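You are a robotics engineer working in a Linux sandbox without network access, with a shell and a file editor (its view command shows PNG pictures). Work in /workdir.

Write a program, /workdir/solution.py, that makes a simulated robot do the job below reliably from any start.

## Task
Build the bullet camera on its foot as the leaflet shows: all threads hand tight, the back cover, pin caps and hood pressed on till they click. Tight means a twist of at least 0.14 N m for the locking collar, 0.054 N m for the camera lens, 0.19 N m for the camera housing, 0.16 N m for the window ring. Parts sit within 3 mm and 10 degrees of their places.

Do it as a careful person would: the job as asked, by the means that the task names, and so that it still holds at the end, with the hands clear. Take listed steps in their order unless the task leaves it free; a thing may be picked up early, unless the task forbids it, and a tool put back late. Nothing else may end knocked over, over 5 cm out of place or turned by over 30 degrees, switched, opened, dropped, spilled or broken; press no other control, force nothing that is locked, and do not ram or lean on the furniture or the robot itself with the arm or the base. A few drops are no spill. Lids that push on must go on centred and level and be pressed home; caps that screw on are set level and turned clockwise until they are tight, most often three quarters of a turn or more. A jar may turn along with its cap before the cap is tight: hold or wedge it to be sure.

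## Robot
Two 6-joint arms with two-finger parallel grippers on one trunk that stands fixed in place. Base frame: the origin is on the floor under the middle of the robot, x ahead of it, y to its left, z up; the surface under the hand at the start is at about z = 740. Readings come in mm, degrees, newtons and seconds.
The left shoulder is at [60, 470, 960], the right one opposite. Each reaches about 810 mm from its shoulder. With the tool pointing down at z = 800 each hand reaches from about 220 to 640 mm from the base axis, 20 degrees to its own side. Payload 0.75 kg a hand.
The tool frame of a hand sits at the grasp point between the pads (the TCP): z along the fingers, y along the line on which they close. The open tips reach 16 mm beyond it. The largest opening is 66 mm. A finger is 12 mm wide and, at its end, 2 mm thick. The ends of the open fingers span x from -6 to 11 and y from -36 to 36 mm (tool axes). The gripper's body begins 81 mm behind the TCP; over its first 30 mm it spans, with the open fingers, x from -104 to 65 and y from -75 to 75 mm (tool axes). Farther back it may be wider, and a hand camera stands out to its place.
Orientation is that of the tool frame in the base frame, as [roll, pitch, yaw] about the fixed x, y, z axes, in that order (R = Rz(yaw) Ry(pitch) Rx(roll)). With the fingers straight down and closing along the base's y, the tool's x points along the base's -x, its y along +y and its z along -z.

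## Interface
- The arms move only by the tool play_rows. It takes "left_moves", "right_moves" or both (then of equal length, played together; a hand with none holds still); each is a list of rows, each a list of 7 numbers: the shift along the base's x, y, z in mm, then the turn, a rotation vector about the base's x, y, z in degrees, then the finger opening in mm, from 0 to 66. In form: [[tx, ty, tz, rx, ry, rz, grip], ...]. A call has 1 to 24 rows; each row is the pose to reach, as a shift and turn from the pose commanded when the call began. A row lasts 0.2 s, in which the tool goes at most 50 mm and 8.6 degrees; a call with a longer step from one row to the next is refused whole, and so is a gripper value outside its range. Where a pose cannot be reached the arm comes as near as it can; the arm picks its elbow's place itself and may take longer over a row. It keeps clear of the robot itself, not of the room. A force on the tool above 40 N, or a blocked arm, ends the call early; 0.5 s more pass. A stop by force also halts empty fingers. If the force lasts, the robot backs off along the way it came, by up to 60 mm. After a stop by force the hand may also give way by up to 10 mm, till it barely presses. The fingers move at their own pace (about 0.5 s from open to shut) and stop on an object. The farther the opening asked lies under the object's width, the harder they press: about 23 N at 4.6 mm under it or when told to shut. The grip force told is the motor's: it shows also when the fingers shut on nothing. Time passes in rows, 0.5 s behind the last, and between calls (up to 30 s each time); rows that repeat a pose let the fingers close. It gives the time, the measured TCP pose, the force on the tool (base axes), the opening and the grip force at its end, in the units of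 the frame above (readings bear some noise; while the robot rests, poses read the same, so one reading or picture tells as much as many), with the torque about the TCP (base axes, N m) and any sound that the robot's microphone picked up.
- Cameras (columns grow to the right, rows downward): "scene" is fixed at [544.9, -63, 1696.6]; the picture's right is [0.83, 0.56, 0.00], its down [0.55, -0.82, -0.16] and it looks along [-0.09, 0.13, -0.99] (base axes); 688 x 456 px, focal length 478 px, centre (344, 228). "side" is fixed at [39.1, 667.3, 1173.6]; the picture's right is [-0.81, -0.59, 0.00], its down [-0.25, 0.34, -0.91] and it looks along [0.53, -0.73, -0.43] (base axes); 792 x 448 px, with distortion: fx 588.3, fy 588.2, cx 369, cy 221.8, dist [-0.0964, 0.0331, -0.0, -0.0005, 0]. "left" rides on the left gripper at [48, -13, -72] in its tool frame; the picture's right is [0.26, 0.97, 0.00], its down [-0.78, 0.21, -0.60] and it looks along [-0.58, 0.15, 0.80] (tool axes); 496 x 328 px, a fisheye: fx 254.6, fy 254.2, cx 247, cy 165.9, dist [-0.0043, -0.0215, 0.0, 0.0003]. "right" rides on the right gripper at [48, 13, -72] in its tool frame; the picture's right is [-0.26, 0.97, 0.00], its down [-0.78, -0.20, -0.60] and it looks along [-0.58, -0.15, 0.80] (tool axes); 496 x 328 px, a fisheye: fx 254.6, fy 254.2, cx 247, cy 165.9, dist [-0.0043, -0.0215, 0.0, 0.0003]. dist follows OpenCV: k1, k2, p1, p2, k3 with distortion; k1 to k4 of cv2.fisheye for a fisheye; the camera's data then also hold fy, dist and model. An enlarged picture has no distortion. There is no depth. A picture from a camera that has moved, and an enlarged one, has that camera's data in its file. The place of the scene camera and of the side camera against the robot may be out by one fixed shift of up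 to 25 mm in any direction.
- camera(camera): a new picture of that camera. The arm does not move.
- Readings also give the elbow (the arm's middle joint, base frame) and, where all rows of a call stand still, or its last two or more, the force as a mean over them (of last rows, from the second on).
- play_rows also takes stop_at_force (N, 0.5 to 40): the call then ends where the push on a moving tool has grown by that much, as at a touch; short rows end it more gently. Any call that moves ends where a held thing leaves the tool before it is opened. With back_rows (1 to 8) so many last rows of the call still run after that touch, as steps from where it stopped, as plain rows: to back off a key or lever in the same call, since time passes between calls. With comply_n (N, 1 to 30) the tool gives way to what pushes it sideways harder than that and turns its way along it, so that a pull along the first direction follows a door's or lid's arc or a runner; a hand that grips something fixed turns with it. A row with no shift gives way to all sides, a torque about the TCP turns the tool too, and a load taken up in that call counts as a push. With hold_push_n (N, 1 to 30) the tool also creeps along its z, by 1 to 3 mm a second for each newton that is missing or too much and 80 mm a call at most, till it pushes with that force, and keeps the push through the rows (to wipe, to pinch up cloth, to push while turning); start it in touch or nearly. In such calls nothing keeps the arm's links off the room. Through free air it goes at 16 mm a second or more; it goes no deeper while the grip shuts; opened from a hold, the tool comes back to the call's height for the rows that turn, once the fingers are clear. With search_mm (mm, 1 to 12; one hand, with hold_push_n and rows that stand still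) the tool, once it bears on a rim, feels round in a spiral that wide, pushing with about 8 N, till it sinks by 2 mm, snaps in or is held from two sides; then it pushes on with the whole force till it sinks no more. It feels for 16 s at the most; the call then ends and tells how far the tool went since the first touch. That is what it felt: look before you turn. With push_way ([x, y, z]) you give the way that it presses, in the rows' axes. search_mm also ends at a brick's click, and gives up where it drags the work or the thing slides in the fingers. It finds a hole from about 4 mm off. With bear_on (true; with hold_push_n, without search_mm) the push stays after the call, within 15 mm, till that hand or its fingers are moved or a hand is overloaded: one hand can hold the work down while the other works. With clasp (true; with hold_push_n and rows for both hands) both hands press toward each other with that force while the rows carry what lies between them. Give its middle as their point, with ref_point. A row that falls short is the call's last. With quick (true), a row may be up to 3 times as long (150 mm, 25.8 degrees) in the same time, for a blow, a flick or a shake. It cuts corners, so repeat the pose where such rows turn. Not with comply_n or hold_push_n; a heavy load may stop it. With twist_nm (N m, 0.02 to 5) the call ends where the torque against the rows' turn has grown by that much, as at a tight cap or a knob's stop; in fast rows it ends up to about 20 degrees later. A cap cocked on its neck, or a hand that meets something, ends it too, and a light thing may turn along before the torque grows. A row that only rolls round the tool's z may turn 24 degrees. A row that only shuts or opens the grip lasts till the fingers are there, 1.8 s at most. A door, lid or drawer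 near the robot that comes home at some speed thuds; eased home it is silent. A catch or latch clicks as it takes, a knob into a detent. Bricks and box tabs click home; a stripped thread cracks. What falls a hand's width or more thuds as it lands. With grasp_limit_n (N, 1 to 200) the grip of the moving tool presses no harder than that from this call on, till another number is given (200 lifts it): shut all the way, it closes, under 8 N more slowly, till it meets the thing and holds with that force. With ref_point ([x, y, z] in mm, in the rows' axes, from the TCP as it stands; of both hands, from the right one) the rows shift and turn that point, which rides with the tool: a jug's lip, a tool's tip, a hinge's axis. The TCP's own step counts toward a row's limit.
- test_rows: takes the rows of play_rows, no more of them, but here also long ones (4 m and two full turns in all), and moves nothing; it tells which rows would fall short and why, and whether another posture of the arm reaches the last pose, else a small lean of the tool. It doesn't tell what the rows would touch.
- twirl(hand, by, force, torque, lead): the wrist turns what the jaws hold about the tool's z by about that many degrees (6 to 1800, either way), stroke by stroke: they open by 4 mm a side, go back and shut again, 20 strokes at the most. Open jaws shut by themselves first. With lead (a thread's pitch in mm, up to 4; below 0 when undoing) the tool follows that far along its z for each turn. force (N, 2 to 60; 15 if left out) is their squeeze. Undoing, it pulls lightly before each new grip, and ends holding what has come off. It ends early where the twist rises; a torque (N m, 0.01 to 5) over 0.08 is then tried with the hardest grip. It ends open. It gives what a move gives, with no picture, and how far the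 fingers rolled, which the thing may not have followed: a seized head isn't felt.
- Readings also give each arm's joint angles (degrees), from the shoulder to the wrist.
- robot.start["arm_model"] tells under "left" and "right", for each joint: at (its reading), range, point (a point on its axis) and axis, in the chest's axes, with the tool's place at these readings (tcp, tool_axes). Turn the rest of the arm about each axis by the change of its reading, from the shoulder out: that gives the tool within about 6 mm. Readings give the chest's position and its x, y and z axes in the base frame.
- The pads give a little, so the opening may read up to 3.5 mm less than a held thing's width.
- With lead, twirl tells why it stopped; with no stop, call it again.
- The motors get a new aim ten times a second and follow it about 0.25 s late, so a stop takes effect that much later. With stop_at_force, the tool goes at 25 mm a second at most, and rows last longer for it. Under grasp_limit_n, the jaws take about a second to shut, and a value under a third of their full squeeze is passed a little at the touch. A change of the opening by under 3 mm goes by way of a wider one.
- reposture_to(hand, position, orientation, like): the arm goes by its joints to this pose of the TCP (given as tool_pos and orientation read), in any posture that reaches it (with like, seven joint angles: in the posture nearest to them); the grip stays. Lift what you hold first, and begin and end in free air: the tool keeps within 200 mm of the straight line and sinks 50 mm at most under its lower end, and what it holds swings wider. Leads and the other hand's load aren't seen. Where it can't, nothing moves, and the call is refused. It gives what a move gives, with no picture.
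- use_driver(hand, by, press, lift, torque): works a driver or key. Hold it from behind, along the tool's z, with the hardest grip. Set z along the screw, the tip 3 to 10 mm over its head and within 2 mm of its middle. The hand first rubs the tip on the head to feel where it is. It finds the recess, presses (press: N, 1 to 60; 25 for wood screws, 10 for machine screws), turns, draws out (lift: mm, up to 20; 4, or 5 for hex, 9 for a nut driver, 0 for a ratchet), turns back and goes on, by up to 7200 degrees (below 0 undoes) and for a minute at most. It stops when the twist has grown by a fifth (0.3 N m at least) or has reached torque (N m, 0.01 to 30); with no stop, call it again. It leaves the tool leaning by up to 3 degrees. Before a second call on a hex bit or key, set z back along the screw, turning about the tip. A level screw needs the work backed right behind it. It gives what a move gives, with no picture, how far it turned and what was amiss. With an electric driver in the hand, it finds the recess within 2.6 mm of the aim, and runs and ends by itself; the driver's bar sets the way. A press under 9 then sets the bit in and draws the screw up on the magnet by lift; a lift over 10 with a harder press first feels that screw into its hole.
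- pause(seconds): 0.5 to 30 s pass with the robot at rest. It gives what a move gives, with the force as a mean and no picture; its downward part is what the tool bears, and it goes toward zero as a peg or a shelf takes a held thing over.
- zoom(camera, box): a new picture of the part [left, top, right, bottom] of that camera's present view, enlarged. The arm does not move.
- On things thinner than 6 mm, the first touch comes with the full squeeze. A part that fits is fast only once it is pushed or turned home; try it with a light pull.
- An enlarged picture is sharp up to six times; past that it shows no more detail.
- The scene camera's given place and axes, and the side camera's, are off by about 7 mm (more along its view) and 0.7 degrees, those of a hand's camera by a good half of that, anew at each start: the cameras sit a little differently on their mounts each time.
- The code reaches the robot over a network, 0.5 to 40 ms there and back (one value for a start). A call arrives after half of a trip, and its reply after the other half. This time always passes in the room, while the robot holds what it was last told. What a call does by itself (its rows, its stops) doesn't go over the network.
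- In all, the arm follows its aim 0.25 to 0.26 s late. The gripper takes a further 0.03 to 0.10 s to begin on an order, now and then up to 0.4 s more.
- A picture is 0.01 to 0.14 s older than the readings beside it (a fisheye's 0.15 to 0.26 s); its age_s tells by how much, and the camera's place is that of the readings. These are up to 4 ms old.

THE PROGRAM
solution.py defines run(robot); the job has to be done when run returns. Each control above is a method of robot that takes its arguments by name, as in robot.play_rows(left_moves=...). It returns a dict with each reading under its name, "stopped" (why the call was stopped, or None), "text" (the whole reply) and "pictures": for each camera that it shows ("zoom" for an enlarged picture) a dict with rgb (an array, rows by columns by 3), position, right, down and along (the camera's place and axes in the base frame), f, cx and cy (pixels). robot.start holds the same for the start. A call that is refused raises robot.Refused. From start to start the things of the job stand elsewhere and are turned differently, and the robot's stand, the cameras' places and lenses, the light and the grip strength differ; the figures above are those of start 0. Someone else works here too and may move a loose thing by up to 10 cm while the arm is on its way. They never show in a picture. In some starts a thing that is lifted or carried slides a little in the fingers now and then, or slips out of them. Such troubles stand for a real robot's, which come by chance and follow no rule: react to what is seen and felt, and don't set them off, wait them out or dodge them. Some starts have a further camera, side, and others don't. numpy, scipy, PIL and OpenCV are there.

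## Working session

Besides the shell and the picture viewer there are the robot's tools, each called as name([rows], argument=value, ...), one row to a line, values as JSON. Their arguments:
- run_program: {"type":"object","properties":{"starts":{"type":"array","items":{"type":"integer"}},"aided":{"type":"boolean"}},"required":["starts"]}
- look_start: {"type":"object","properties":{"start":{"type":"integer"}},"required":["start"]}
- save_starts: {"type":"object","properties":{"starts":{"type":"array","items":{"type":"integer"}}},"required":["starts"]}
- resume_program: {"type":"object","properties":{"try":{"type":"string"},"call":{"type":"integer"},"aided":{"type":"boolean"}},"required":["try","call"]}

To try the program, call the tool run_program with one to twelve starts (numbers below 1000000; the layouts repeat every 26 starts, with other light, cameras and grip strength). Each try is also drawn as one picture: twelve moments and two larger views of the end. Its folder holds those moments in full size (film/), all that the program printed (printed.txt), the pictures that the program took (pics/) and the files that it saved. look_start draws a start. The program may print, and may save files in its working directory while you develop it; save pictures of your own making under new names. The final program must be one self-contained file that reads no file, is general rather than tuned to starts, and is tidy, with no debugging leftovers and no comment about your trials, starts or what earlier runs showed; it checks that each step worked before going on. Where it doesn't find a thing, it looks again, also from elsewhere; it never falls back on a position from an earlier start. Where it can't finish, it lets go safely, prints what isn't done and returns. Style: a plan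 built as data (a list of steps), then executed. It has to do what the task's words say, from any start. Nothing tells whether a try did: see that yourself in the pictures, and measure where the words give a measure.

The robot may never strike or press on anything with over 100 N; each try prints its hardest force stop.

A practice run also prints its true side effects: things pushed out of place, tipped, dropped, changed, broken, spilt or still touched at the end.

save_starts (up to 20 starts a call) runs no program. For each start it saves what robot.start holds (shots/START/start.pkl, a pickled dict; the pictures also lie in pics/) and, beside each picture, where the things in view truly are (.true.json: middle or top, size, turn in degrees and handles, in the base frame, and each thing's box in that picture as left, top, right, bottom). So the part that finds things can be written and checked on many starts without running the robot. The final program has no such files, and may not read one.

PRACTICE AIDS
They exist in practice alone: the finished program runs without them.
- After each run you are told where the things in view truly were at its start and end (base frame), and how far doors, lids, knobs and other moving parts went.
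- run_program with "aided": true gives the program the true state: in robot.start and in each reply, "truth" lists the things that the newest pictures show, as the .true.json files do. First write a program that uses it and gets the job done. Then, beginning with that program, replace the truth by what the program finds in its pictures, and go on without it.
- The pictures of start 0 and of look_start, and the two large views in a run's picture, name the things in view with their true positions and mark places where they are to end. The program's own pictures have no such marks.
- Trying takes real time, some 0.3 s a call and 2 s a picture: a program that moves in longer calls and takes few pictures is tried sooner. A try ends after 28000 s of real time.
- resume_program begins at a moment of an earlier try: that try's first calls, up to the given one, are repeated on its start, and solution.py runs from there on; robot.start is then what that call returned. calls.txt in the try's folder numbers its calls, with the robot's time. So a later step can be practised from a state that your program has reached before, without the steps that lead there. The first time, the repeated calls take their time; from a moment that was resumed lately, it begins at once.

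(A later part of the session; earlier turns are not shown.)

View /tmp/a.png

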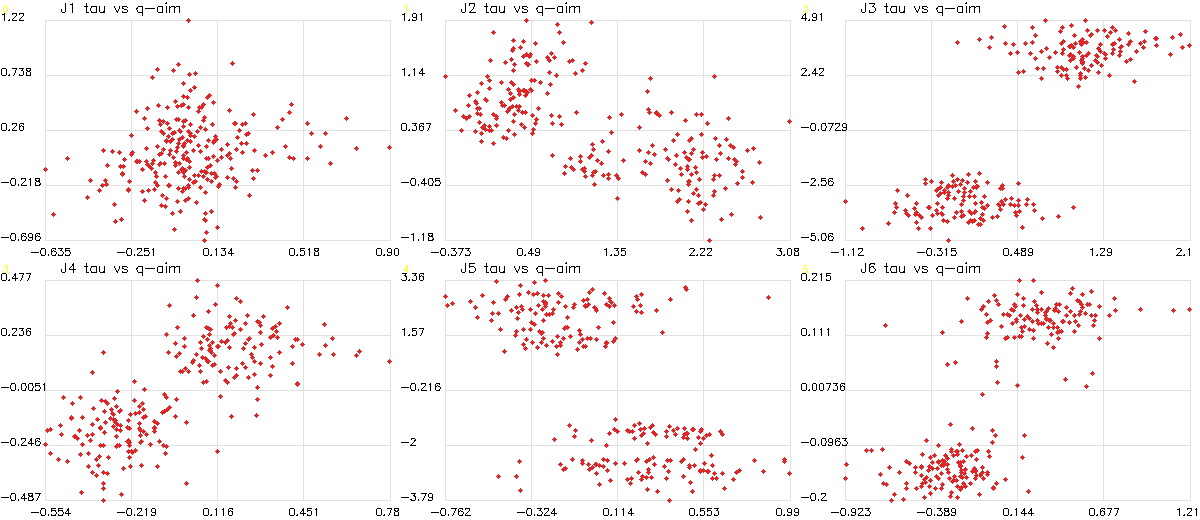

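```bash
cd /workdir && ls src dev runs && wc -l src/*.py dev/*.py
```

```text
dev:
__pycache__
build.py
cal1.py
draw.py
fing1.py
fing2.py
kin.py
kin2.py
kin3.py
lib.py
loc1.py
m1.py
mont.py
plot.py
prof.py
resid.py
show.py
tab.py
x_play.py

runs:
003_start0
004_start26
005_start0
005_start1
005_start2
005_start3
005_start4
005_start5
006_start12
007_start1
007_start2
008_start2
009_start2
010_start16
010_start2
010_start4
011_start0
011_start2
011_start3
011_start5

src:
a_maths.py
b_shapes.py
c_parts.py
d_vision.py
e_kinematics.py
f_calibration.py
   86 src/a_maths.py
  142 src/b_shapes.py
   88 src/c_parts.py
  153 src/d_vision.py
   60 src/e_kinematics.py
   82 src/f_calibration.py
    8 dev/build.py
   51 dev/cal1.py
   22 dev/draw.py
   31 dev/fing1.py
   55 dev/fing2.py
  115 dev/kin.py
   29 dev/kin2.py
   46 dev/kin3.py
  621 dev/lib.py
   44 dev/loc1.py
   12 dev/m1.py
   14 dev/mont.py
   18 dev/plot.py
   27 dev/prof.py
   47 dev/resid.py
   11 dev/show.py
   10 dev/tab.py
   26 dev/x_play.py
 1798 total
```

```bash
cd /workdir && cat src/a_maths.py src/b_shapes.py src/c_parts.py
```

```text
"""Build the bullet camera on its foot, in the order of the leaflet.

Lengths are in mm, angles in degrees, poses are 4 x 4 matrices.
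"""
import itertools
from dataclasses import dataclass, field

import cv2
import numpy as np
from scipy.spatial import ConvexHull
from scipy.spatial.transform import Rotation

cv2.setNumThreads(1)


# ---------------------------------------------------------------- poses

UP = np.array([0.0, 0.0, 1.0])
norm = np.linalg.norm


def unit(v):
    v = np.asarray(v, float)
    return v / (norm(v, axis=-1, keepdims=True) + 1e-12)


def rot(vector):
    return cv2.Rodrigues(np.radians(np.asarray(vector, float)))[0]


def rotvec(R):
    return np.degrees(Rotation.from_matrix(R[:3, :3]).as_rotvec())


def pose(p=(0, 0, 0), R=None):
    T = np.eye(4)
    T[:3, 3] = p
    if R is not None:
        T[:3, :3] = R
    return T


def turn(x=0.0, y=0.0, z=0.0):
    return pose(R=rot([x, y, z]))


def lift(z):
    return pose((0, 0, z))


def inv(T):
    return pose(-T[:3, :3].T @ T[:3, 3], T[:3, :3].T)


def apply(T, points):
    return np.asarray(points, float) @ T[:3, :3].T + T[:3, 3]


def nudged(T, step):
    """T shifted by step[:3] and turned about its own origin by step[3:], both in outer axes."""
    return pose(T[:3, 3] + step[:3], rot(step[3:]) @ T[:3, :3])


def gap(A, B):
    """The step that nudges A into B."""
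    return np.r_[B[:3, 3] - A[:3, 3], rotvec(B[:3, :3] @ A[:3, :3].T)]


def swing(a, b):
    """The shortest turn that takes direction a to direction b."""
    axis = np.cross(a, b)
    if norm(axis) < 1e-9:
        axis = np.cross(a, [0.6, 0.8, 0.0]) + np.cross(a, [0.0, 0.0, 0.1])
    return rot(unit(axis) * angle(a, b))


def angle(a, b):
    return float(np.degrees(np.arccos(np.clip(unit(a) @ unit(b), -1, 1))))


def wrap(a, period=360.0):
    return (a + period / 2) % period - period / 2


def yaw_of(T):
    return float(np.degrees(np.arctan2(T[1, 0] - T[0, 1], T[0, 0] + T[1, 1])))
# ---------------------------------------------------------------- shapes

class Shape:
    """A rigid shape: turned profiles and convex blocks, with points along its edges.

    An edge point holds its place, its tangent, the normals of the two faces that meet there,
    whether it shows as a crease (and not only as an outline), and a tag.
    """

    def __init__(self, step=1.5):
        self.step = step
        self.bands = np.zeros((0, 6))       # x, y, r0, z0, r1, z1
        self.walls = []                     # x, y, r, z0, z1, tag
        self.blocks = []                    # planes n . p + d <= 0
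        self.edges = np.zeros((0, 14))
        self.tags = []

    def _tag(self, name):
        self.tags.append(name)
        return len(self.tags) - 1

    def _add(self, points, tangent, face_a, face_b, crease, name):
        columns = [np.broadcast_to(v, points.shape) for v in (points, tangent, face_a, face_b)]
        marks = np.tile([crease, self._tag(name)], (len(points), 1))
        self.edges = np.vstack([self.edges, np.hstack(columns + [marks])])

    def circle(self, r, z, at=(0, 0), faces=((0, 1), (0, 1)), crease=True):
        count = int(np.clip(2 * np.pi * r / self.step, 16, 120))
        a = np.arange(count) * 2 * np.pi / count
        out = np.c_[np.cos(a), np.sin(a), 0 * a]
        self._add(out * r + [*at, z], np.cross(UP, out), *(out * n[0] + UP * n[1] for n in faces),
                  crease, f"circle {r} {z} {at}")
        return self

    def line(self, a, b, faces=(UP, UP), crease=True):
        a, b = np.array(a, float), np.array(b, float)
        count = int(np.clip(norm(b - a) / self.step, 3, 100))
        t = (np.arange(count) + 0.5)[:, None] / count
        self._add(a + t * (b - a), unit(b - a), *faces, crease, f"line {a} {b}")
        return self

    def lathe(self, profile, at=(0, 0)):
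        """A turned solid. The corners (r, z[, mark]) go up the outside and down the inside.

        The mark "crease" makes a corner show from all sides, "hidden" keeps it and the wall above
        it out of the edges.
        """
        corners = np.array([c[:2] for c in profile], float)
        ahead = np.roll(corners, -1, axis=0)
        normals = unit(np.c_[ahead[:, 1] - corners[:, 1], corners[:, 0] - ahead[:, 0]])
        for i, ((r, z), (r1, z1)) in enumerate(zip(corners, ahead)):
            mark = profile[i][2:]
            if r > 0 or r1 > 0:
                self.bands = np.vstack([self.bands, [*at, r, z, r1, z1]])
            if "hidden" in mark:
                continue
            if r > 0.5:
                self.circle(r, z, at, (normals[i - 1], normals[i]), "crease" in mark)
            if r == r1 and z1 > z + 1.4:
                self.walls.append((*at, r, z, z1, self._tag(f"wall {r} {z} {at}")))
        return self

    def block(self, corners):
        planes = ConvexHull(np.array(corners, float)).equations
        self.blocks.append(np.unique(planes.round(6), axis=0))
        return self

    def box(self, x, y, z, crease=True, edges=True):
        spans = np.array([sorted(x), sorted(y), sorted(z)], float)
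        self.block(list(itertools.product(*spans)))
        for axis, i, j in itertools.product(range(3 if edges else 0), (0, 1), (0, 1)):
            u, v = (axis + 1) % 3, (axis + 2) % 3
            ends = np.zeros((2, 3))
            ends[:, axis], ends[:, u], ends[:, v] = spans[axis], spans[u, i], spans[v, j]
            self.line(*ends, (np.eye(3)[u] * (2 * i - 1), np.eye(3)[v] * (2 * j - 1)), crease)
        return self

    def include(self, other, T):
        """Take in another shape, which stands upright at T."""
        first = len(self.tags)
        self.tags += other.tags
        e = other.edges
        turned = [e[:, i:i + 3] @ T[:3, :3].T for i in (3, 6, 9)]
        self.edges = np.vstack([self.edges, np.hstack([apply(T, e[:, :3]), *turned, e[:, 12:] + (0, first)])])
        for x, y, r0, z0, r1, z1 in other.bands:
            x, y, z = apply(T, (x, y, 0))
            self.bands = np.vstack([self.bands, (x, y, r0, z0 + z, r1, z1 + z)])
        for x, y, r, z0, z1, tag in other.walls:
            x, y, z = apply(T, (x, y, 0))
            self.walls.append((x, y, r, z0 + z, z1 + z, tag + first))
        self.blocks += [planes @ inv(T) for planes in other.blocks]
        return self

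    def outline(self, eye):
        """The edge points that face the eye: places, tangents, outward directions and tags."""
        e = self.edges
        sight = unit(eye - e[:, :3])
        a, b = (sight * e[:, 6:9]).sum(1), (sight * e[:, 9:12]).sum(1)
        front, back = np.maximum(a, b), np.minimum(a, b)
        e = e[(front > 0.08) & ((back < 0) | (e[:, 12] > 0))]
        parts = [np.c_[e[:, :6], unit(e[:, 6:9] + e[:, 9:12]), e[:, 13]]]
        for x, y, r, z0, z1, tag in self.walls:
            d = eye[:2] - (x, y)
            if norm(d) < max(1.1 * r, 0.12 * abs(eye[2] - z0)):
                continue
            count = int(max(2, (z1 - z0) / self.step))
            rows = np.zeros((2, count, 10))
            for row, side in zip(rows, (-1, 1)):
                a = np.arctan2(d[1], d[0]) + side * np.arccos(r / norm(d))
                row[:] = (x + r * np.cos(a), y + r * np.sin(a), 0, 0, 0, 1, np.cos(a), np.sin(a), 0, tag)
                row[:, 2] = z0 + (z1 - z0) * (np.arange(count) + 0.5) / count
            parts.append(rows.reshape(-1, 10))
        rows = np.vstack(parts)
        return rows[:, :3], rows[:, 3:6], rows[:, 6:9], rows[:, 9].astype(int)

    def hides(self, points, eye):
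        """Which of the points this shape hides from the eye."""
        ray = eye - points
        hidden = np.zeros(len(points), bool)
        if len(self.bands):
            x, y, r0, z0, r1, z1 = self.bands.T
            px, py, pz = points[:, :1] - x, points[:, 1:2] - y, points[:, 2:]
            dx, dy, dz = ray[:, :1], ray[:, 1:2], ray[:, 2:] + 1e-9
            flat = z0 == z1
            t = (z0 - pz) / dz
            r = np.hypot(px + t * dx, py + t * dy)
            hit = flat & (t > 0) & (t < 1) & ((r - r0) * (r - r1) < 0)
            slope = (r1 - r0) / np.where(flat, 1, z1 - z0)
            pr, dr = r0 + slope * (pz - z0), slope * dz
            a, b, c = dx * dx + dy * dy - dr * dr + 1e-9, px * dx + py * dy - pr * dr, px * px + py * py - pr * pr
            square = b * b - a * c
            for side in (-1, 1):
                t = (side * np.sqrt(np.abs(square)) - b) / a
                z = pz + t * dz
                hit |= (square > 0) & (t > 0) & (t < 1) & ((z - z0) * (z - z1) < 0)
            hidden |= hit.any(1)
        for planes in self.blocks:
            height, rate = points @ planes[:, :3].T + planes[:, 3], ray @ planes[:, :3].T + 1e-9
            t = -height / rate
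            enter, leave = np.where(rate < 0, t, 0).max(1), np.where(rate > 0, t, 1).min(1)
            hidden |= np.maximum(enter, 0) < np.minimum(leave, 1)
        return hidden
# ---------------------------------------------------------------- the kit
# A part's frame has z along its axis, from its lowest face up. The kit's frame lies on the mat
# under the foot, with x towards the leaflet.

CREASE, HIDDEN = "crease", "hidden"
PINS = ((0, -17), (0, 17))
MAT = (-210, 110), (-300, 300)
TABLE = -10.0


def tube(r, z0, z1, bore=0.0, mark=()):
    return [(bore, z0), (r, z0), (r, z1, *mark), (bore, z1, *mark)]


def foot_shape():
    s = Shape().box((-28, 28), (-28, 28), (0, 7), edges=False)
    s.lathe([(0, 7), (12, 7), (12, 29.7), (9.9, 30, HIDDEN), (9.9, 40.5, HIDDEN), (9.4, 42, CREASE), (0, 42)])
    corners = [(4.3, 6.3, 42), (-4.3, 6.3, 42), (-4.3, -6.3, 42), (4.3, -6.3, 42)]
    for i, at in enumerate(itertools.product((-20, 20), repeat=2)):
        s.circle(2.25, 7.2, at).line(corners[i - 1], corners[i])
    return s


def cover_shape():
    s = Shape().box((-4, 4), (-6, 6), (0, 25))
    s.lathe([(0, 25), (27.8, 25), (27.8, 25.3, HIDDEN), (28, 25.4), (28, 30, CREASE), (24.7, 30, HIDDEN), (24.7, 39), (23, 41), (0, 41)])
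    for at in PINS:
        s.lathe([(0, 41), (1.5, 41), (1.5, 73.5), (0.5, 76), (0, 76)], at)
    return s


def board_shape():
    s = Shape().lathe(tube(22.3, 0, 1.6))
    for at in PINS:
        s.circle(1.95, 1.6, at)
    return s


def power_shape():
    s = board_shape().box((-9, 9), (-7, 7), (1.6, 10.1))
    for x in (-5.7, 5.7):
        s.line((x, -7, 10.3), (x, 7, 10.3))
    return s


def hood_shape():
    s = Shape().lathe([(28.4, 0), (31, 0), (31, 28.5), (25, 28.5, CREASE), (25, 26.3), (28.4, 26.3, HIDDEN)])
    arc = np.radians(np.linspace(-90, 90, 13))
    rim = np.c_[np.cos(arc), np.sin(arc), 0 * arc]
    top = 30 + 17 * rim[:, 0]
    for i in range(12):
        s.block([r * rim[j] + UP * z for r in (29, 30.8) for j in (i, i + 1) for z in (28.5, top[j])])
        out = unit(rim[i] + rim[i + 1])
        s.line(31 * rim[i] + UP * top[i], 31 * rim[i + 1] + UP * top[i + 1], (out, UP), False)
        s.line(29 * rim[i] + UP * top[i], 29 * rim[i + 1] + UP * top[i + 1], (-out, UP), False)
    return s


def kit_shape():
    s = Shape(2.5).box(*MAT, (TABLE, 0), edges=False)
    corners = [(MAT[0][i], MAT[1][j], 0) for i, j in ((0, 0), (1, 0), (1, 1), (0, 1))]
    for i in range(4):
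        s.line(corners[i - 1], corners[i])
    for (x, y), (a, b), height in NESTS:
        s.box((x - a, x + a), (y - b, y + b), (0, height))
    for y in (223, 247):
        s.box((14, 76), (y - 3, y + 3), (0, 8))
    return s


NESTS = (((0, 0), (36.5, 36.5), 7.2), ((20, 125), (10.2, 12.2), 14.0), ((-75, -85), (12.2, 12.2), 5.2))

SHAPES = {
    "kit": kit_shape(),
    "foot": foot_shape(),
    "collar": Shape().lathe([(10.3, 0), (14.9, 0), (14.9, 12, CREASE), (10.3, 12, CREASE)]),
    "cover": cover_shape(),
    "seal": Shape().lathe(tube(28, 0, 4, 25.2)),
    "power": power_shape(),
    "sensor": board_shape().lathe([(6.3, 1.6), (9, 1.6, CREASE), (9, 9.6, CREASE), (7.1, 10, CREASE)]),
    "infrared": board_shape().lathe([(9, 1.6), (12, 1.6, CREASE), (12, 8.6, CREASE), (9, 9, CREASE)]),
    "spacer": Shape(0.8).lathe([(1.9, 0), (4.5, 0), (4.5, 10.7, CREASE), (2.5, 11, HIDDEN), (1.9, 10.3, CREASE)]),
    "cap": Shape(0.8).lathe([(0, 0), (4.5, 0), (4.5, 11.2, CREASE), (3.3, 12.2), (0, 12.2)]),
    "lens": Shape(1).lathe([(0, 0), (5.9, 0), (5.9, 6, HIDDEN), (8, 6), (8, 25), (7, 26), (0, 26)]),
    "housing": Shape(2).lathe([(25, 0), (28, 0), (28, 54, CREASE), (26, 54, HIDDEN), (25, 53, CREASE)]),
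    "window": Shape().lathe([(21, 0), (24.5, 0), (24.5, 7, HIDDEN), (28, 7), (28, 16, CREASE), (21, 16, CREASE)]),
    "hood": hood_shape(),
}
```

```bash
cd /workdir && cat src/d_vision.py src/e_kinematics.py src/f_calibration.py
```

```text
# ---------------------------------------------------------------- fitting shapes to pictures

def camera_pose(picture):
    U, _, V = np.linalg.svd(np.array([picture[k] for k in ("right", "down", "along")]).T)
    return pose(picture["position"], U @ V)


def project(lens, points):
    """Pixels of points that are given in the camera's frame."""
    x, y, z = np.moveaxis(points, -1, 0)
    if lens.get("model") == "fisheye":
        r = np.hypot(x, y) + 1e-9
        a = np.arctan2(r, z)
        scale = a * (1 + sum(k * a ** (2 * i + 2) for i, k in enumerate(lens["dist"]))) / r
    else:
        scale = 1 / np.maximum(z, 1e-3)
    return np.stack([lens["f"] * x * scale + lens["cx"],
                     lens.get("fy", lens["f"]) * y * scale + lens["cy"]], -1) - PIXEL_CENTRE


PIXEL_CENTRE = 0.5


class View:
    """A picture, the pose of its camera, and the shapes (with poses) that may hide things in it."""

    def __init__(self, picture, T, screens=()):
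        self.lens = {k: v for k, v in picture.items() if k != "rgb"}
        self.rgb = picture["rgb"]
        self.T = T
        self.screens = list(screens)
        self.image = cv2.GaussianBlur(np.sqrt(self.rgb.astype(np.float32) + 20) * 20, (0, 0), 0.7)
        self.fields = {}

    def pixels(self, points):
        return project(self.lens, apply(inv(self.T), points))

    def within(self, pixels, margin=3):
        size = np.array(self.rgb.shape[1::-1])
        return ((pixels > margin) & (pixels < size - 1 - margin)).all(-1)

    def scale(self, point):
        """Pixels to a mm at that point."""
        return self.lens["f"] / norm(point - self.T[:3, 3])

    def sample(self, image, pixels):
        flat = pixels.reshape(len(pixels), -1, 2).astype(np.float32)
        values = cv2.remap(image, flat, None, cv2.INTER_LINEAR, borderMode=cv2.BORDER_REPLICATE)
        return values.reshape(*pixels.shape[:-1], -1)

    def field(self, blur):
        """Edge strength by direction (as a doubled angle), spread over about blur pixels."""
        if blur not in self.fields:
            image = cv2.GaussianBlur(self.image, (0, 0), 0.5 * blur)
            gx, gy = (cv2.Scharr(image, -1, *d) * (np.hypot(0.5 * blur, 1.0) / 12.8) for d in ((1, 0), (0, 1)))
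            xx, yy, xy = (gx * gx).sum(2), (gy * gy).sum(2), (gx * gy).sum(2)
            total = xx + yy
            peak = cv2.dilate(total, np.ones((2 * int(1.5 * blur) + 1,) * 2, np.uint8))
            self.fields[blur] = np.dstack([xx - yy, 2 * xy]) / (np.sqrt(total * peak) + 14 ** 2)[..., None]
        return self.fields[blur]

    def edges_of(self, shape, T, others=()):
        """The shape's edge points that show in this picture: places, tangents (shape frame), tags."""
        eye = apply(inv(T), self.T[:3, 3])
        points, tangents, out, tags = shape.outline(eye)
        keep = np.flatnonzero(self.within(self.pixels(apply(T, points))))
        for screen, at in [(shape, T), *others, *self.screens]:
            if len(keep):
                loose = points[keep] + 0.1 * out[keep] + 0.3 * unit(eye - points[keep])
                keep = keep[~screen.hides(apply(inv(at) @ T, loose), apply(inv(at), self.T[:3, 3]))]
        return points[keep], tangents[keep], tags[keep]

    def normals(self, points, tangents):
        pixels = self.pixels(points)
        along = unit(self.pixels(points + 0.05 * tangents) - pixels)
        return pixels, along[:, ::-1] * (1, -1)

    def offsets(self, pixels, normals, reach):
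        """How far along its normal each point has an edge of the picture, and how clear that is."""
        steps = np.arange(-int(reach) - 2, int(reach) + 3, dtype=float)
        sideways = normals[:, ::-1] * (1, -1)
        grid = pixels[:, None] + steps[:, None] * normals[:, None]
        rows = [self.sample(self.image, grid + k * sideways[:, None]) for k in (-1.5, 0, 1.5)]
        profile = sum(rows) / 3
        across = norm(profile[:, 2:] - profile[:, :-2], axis=2)
        lengthwise = norm(rows[2] - rows[0], axis=2)[:, 2:-2] / 1.5
        left, mid, right = across[:, :-2], across[:, 1:-1], across[:, 2:]
        strength = np.maximum(mid - 1.2 * lengthwise, 0) * (mid >= left) * (mid > right)
        clear = strength / (strength + 14) * (strength > 4)
        best = (clear * np.exp(-1.5 * (steps[2:-2] / reach) ** 2)).argmax(1)
        pick = np.arange(len(pixels)), best
        fine = 0.5 * (left - right)[pick] / np.minimum((left - 2 * mid + right)[pick], -1e-6)
        return steps[2:-2][best] + np.clip(fine, -0.5, 0.5), clear[pick]


@dataclass
class Fit:
    T: np.ndarray
    share: float = 0.0                      # of the visible edge points, how many lie on edges
    count: int = 0
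    weight: np.ndarray = None               # information that the pictures give on a nudge of T


def best_shift(view, pixels, normals, reach):
    """The shift in the picture, of reach pixels at most, that lays the points best on edges."""
    blur = 1.5 if reach < 20 else 2.5 if reach < 45 else 4.0
    stride = max(1, len(pixels) // 160)
    pixels, normals = pixels[::stride], normals[::stride]
    ticks = np.arange(-(reach // blur), reach // blur + 1) * blur
    shifts = np.stack(np.meshgrid(ticks, ticks), -1).reshape(-1, 2)
    shifts = shifts[norm(shifts, axis=1) <= reach + 0.1]
    doubled = np.c_[normals[:, 0] ** 2 - normals[:, 1] ** 2, 2 * normals[:, 0] * normals[:, 1]]
    values = (view.sample(view.field(blur), pixels[:, None] + shifts) * doubled[:, None]).sum(2)
    scores = np.maximum(values, -0.2).mean(0) - 0.04 * (norm(shifts, axis=1) / max(reach, 1)) ** 2
    return shifts[scores.argmax()], scores.max()


def fit(shape, views, T, sigma, search=0.0, others=(), prior=None, reaches=(7, 5, 4, 3, 2.5, 2, 2)):
    """Move the shape from pose T till its edges lie on those of the pictures.

    sigma (spreads or a covariance) tells how sure the prior pose (T unless given) is along and about
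    the outer axes; search is how far, in mm, the shape may lie from T across the line of sight.
    """
    prior = T if prior is None else prior
    stiff = np.linalg.inv(sigma if np.ndim(sigma) == 2 else np.diag(np.square(sigma)))
    result = Fit(T, weight=np.zeros((6, 6)))
    for i, reach in enumerate((None,) * (search > 0) + tuple(reaches)):
        if i < 2 or i % 3 == 0:
            seen = [(view, *view.edges_of(shape, T, others)[:2]) for view in views]
            seen = [entry for entry in seen if len(entry[1]) >= 6]
            if not seen:
                return Fit(T, weight=np.zeros((6, 6)))
        weight, pull, good, count = np.zeros((6, 6)), np.zeros(6), 0.0, 0
        for view, points, tangents in seen:
            points = apply(T, points)
            pixels, normals = view.normals(points, tangents @ T[:3, :3].T)
            if reach is None:
                shift, _ = best_shift(view, pixels, normals, min(90, search * view.scale(points.mean(0))))
                offsets, trust = normals @ shift, np.full(len(points), 0.3)
            else:
                offsets, clear = view.offsets(pixels, normals, reach)
                trust = clear / (1 + (offsets / (0.35 * reach)) ** 2) ** 2 / (0.5 * reach) ** 2
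                good += ((clear > 0) & (np.abs(offsets) < 1.3)).sum()
            slope = np.stack([((view.pixels(points + 0.01 * e) - pixels) * normals).sum(1) * 100
                              for e in np.eye(3)], 1)
            J = np.c_[slope, np.radians(np.cross(points - T[:3, 3], slope))]
            trust = trust * min(1.0, 150 / len(points)) * 2
            weight += J.T @ (J * trust[:, None])
            pull += J.T @ (offsets * trust)
            count += len(points)
        T = nudged(T, np.linalg.solve(weight + stiff, pull + stiff @ gap(T, prior)))
        result = Fit(T, good / count, count, weight)
    return result
# ---------------------------------------------------------------- kinematics

ELBOW_OFFSET, LINK, WRIST = 59.55, 300.0, 199.45
UPPER = float(np.hypot(ELBOW_OFFSET, LINK))
LOWEST = np.array([-170, -95, 24, -150, 12, -168])
HIGHEST = np.array([170, 68, 150, 150, 120, 168])


def hinge(axis, degrees):
    c, s = np.cos(np.radians(degrees)), np.sin(np.radians(degrees))
    R = np.zeros(np.shape(degrees) + (3, 3))
    i, j = (axis + 1) % 3, (axis + 2) % 3
    R[..., axis, axis], R[..., i, i], R[..., j, j], R[..., j, i], R[..., i, j] = 1, c, c, s, -s
    return R


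def forward(q, side):
    """Tool pose, joint axes and joint places, from the shoulder; side is 1 left and -1 right."""
    q = np.asarray(q, float)
    R, p = np.eye(3), np.zeros(q.shape[:-1] + (3,))
    axes, places = [], []
    links = (0, 0, 0), (ELBOW_OFFSET, 0, LINK), (0, 0, LINK), (0, 0, 0), (0, 0, 0), (0, 0, WRIST)
    for i, (axis, link) in enumerate(zip((2, 1, 1, 2, 1, 2), links)):
        sense = -side if axis == 2 else 1
        R = R @ hinge(axis, sense * q[..., i])
        axes.append(sense * R[..., axis])
        places.append(p)
        p = p + R @ np.array(link, float)
    T = np.zeros(q.shape[:-1] + (4, 4))
    T[..., :3, :3], T[..., :3, 3], T[..., 3, 3] = R, p, 1
    return T, np.stack(axes, -2), np.stack(places, -2)


def inverse(T, side):
    """Joint angles for tool poses; a pose out of reach gets a straight elbow."""
    wrist = T[..., :3, 3] - WRIST * T[..., :3, 2]
    heading = np.degrees(np.arctan2(wrist[..., 1], wrist[..., 0]))
    bend = np.arccos(np.clip(((wrist ** 2).sum(-1) - UPPER ** 2 - LINK ** 2) / (2 * UPPER * LINK), -1, 1))
    lean = (np.arctan2(norm(wrist[..., :2], axis=-1), wrist[..., 2])
            - np.arctan2(LINK * np.sin(bend), UPPER + LINK * np.cos(bend)))
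    crook = np.arctan2(ELBOW_OFFSET, LINK)
    M = np.swapaxes(hinge(2, heading) @ hinge(1, np.degrees(lean + bend)), -1, -2) @ T[..., :3, :3]
    return np.degrees(np.stack([
        -side * np.radians(heading), lean - crook, bend + crook,
        -side * np.arctan2(M[..., 1, 2], M[..., 0, 2]), np.arccos(np.clip(M[..., 2, 2], -1, 1)),
        -side * np.arctan2(M[..., 2, 1], -M[..., 2, 0])], -1))


def loads(q, side):
    """Rough torque of the arm's own weight on each joint, N m."""
    T, axes, places = forward(q, side)
    masses = ((2, 0.8, 0.7 * places[..., 2, :]), (3, 0.7, 0.4 * places[..., 2, :] + 0.6 * places[..., 3, :]),
              (6, 0.8, T[..., :3, 3] - 125 * T[..., :3, 2]))
    return sum((np.arange(6) < joints) * (axes * np.cross(at[..., None, :] - places, -0.00981 * kg * UP)).sum(-1)
               for joints, kg, at in masses)


def tool_pose(point, yaw, tilt, roll=0.0):
    """Fingers down, leaning by tilt towards yaw; at roll 0 the camera is on the side they come from."""
    return pose(point) @ turn(z=yaw) @ turn(y=180 - tilt) @ turn(z=roll)
# ---------------------------------------------------------------- where a hand truly is

def cross_matrix(v):
    return np.cross(np.eye(3), v)


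def carried(offset):
    """Turns a nudge about one origin into the same nudge about an origin that lies offset from it."""
    A = np.eye(6)
    A[:3, 3:] = -np.radians(cross_matrix(offset))
    return A


class Calibration:
    """Maps joint readings to true poses in the kit's frame, and learns from what the camera sees.

    The errors are: joint offsets, joint flex under load, the shoulder's place, the camera's mount.
    """

    SPREAD = np.array([1.2, 0.8, 0.8, 2.5, 2.0, 2.0] + [0.01, 0.06, 0.1, 0.4, 0.4, 0.01]
                      + [12, 12, 6, 0.6, 0.6, 1.5] + [4, 4, 6, 0.5, 0.5, 0.5])
    UNMODELLED = np.diag([0.35, 0.35, 0.35, 0.1, 0.1, 0.1]) ** 2

    def __init__(self, side, shoulder, mount):
        self.side, self.shoulder, self.mount0 = side, shoulder, mount
        self.errors = np.zeros(24)
        self.covariance = np.diag(self.SPREAD ** 2)
        self.sightings = []
        self.mount_seen = None

    @property
    def base(self):
        return nudged(self.shoulder, self.errors[12:18])

    @property
    def mount(self):
        return nudged(self.mount0, self.errors[18:])

    def bend(self, q):
        return self.errors[:6] + self.errors[6:12] * loads(q, self.side)

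    def tool(self, q):
        return self.base @ forward(q + self.bend(q), self.side)[0]

    def joints(self, T):
        q = inverse(inv(self.base) @ T, self.side)
        return q - self.bend(q - self.errors[:6])

    def camera(self, q):
        """The camera's pose and how it moves with each error."""
        T, axes, places = forward(q + self.bend(q), self.side)
        base = self.base
        T, axes, places = base @ T, axes @ base[:3, :3].T, apply(base, places)
        C = T @ self.mount
        joints = np.c_[np.radians(np.cross(axes, C[:3, 3] - places)), axes].T
        return C, np.hstack([joints, joints * loads(q, self.side), carried(C[:3, 3] - base[:3, 3]),
                             np.kron(np.eye(2), T[:3, :3])])

    def doubt(self, q):
        J = self.camera(q)[1]
        return J @ self.covariance @ J.T + self.UNMODELLED

    def learn(self, q=None, C=None, weight=None):
        """Take in a camera pose that was seen at readings q, and solve again."""
        if q is not None:
            weight = np.linalg.inv(np.linalg.inv(weight + 1e-6 * np.eye(6)) + self.UNMODELLED)
            self.sightings = self.sightings[:12] + self.sightings[12:][-24:] + [(q, C, weight)]
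        for _ in range(3 if len(self.sightings) < 6 else 1):
            stiff, pull = np.diag(self.SPREAD ** -2.0), -self.errors / self.SPREAD ** 2
            if self.mount_seen:
                mount, weight = self.mount_seen
                stiff[18:, 18:] += weight
                pull[18:] += weight @ gap(self.mount, mount)
            for i, (q, seen, weight) in enumerate(self.sightings):
                C, J = self.camera(q)
                miss = gap(C, seen)
                if i < len(self.sightings) - 1:
                    weight = weight / (1 + miss @ weight @ miss / 25)
                stiff += J.T @ weight @ J
                pull += J.T @ weight @ miss
            self.covariance = np.linalg.inv(stiff)
            self.errors = self.errors + self.covariance @ pull
```

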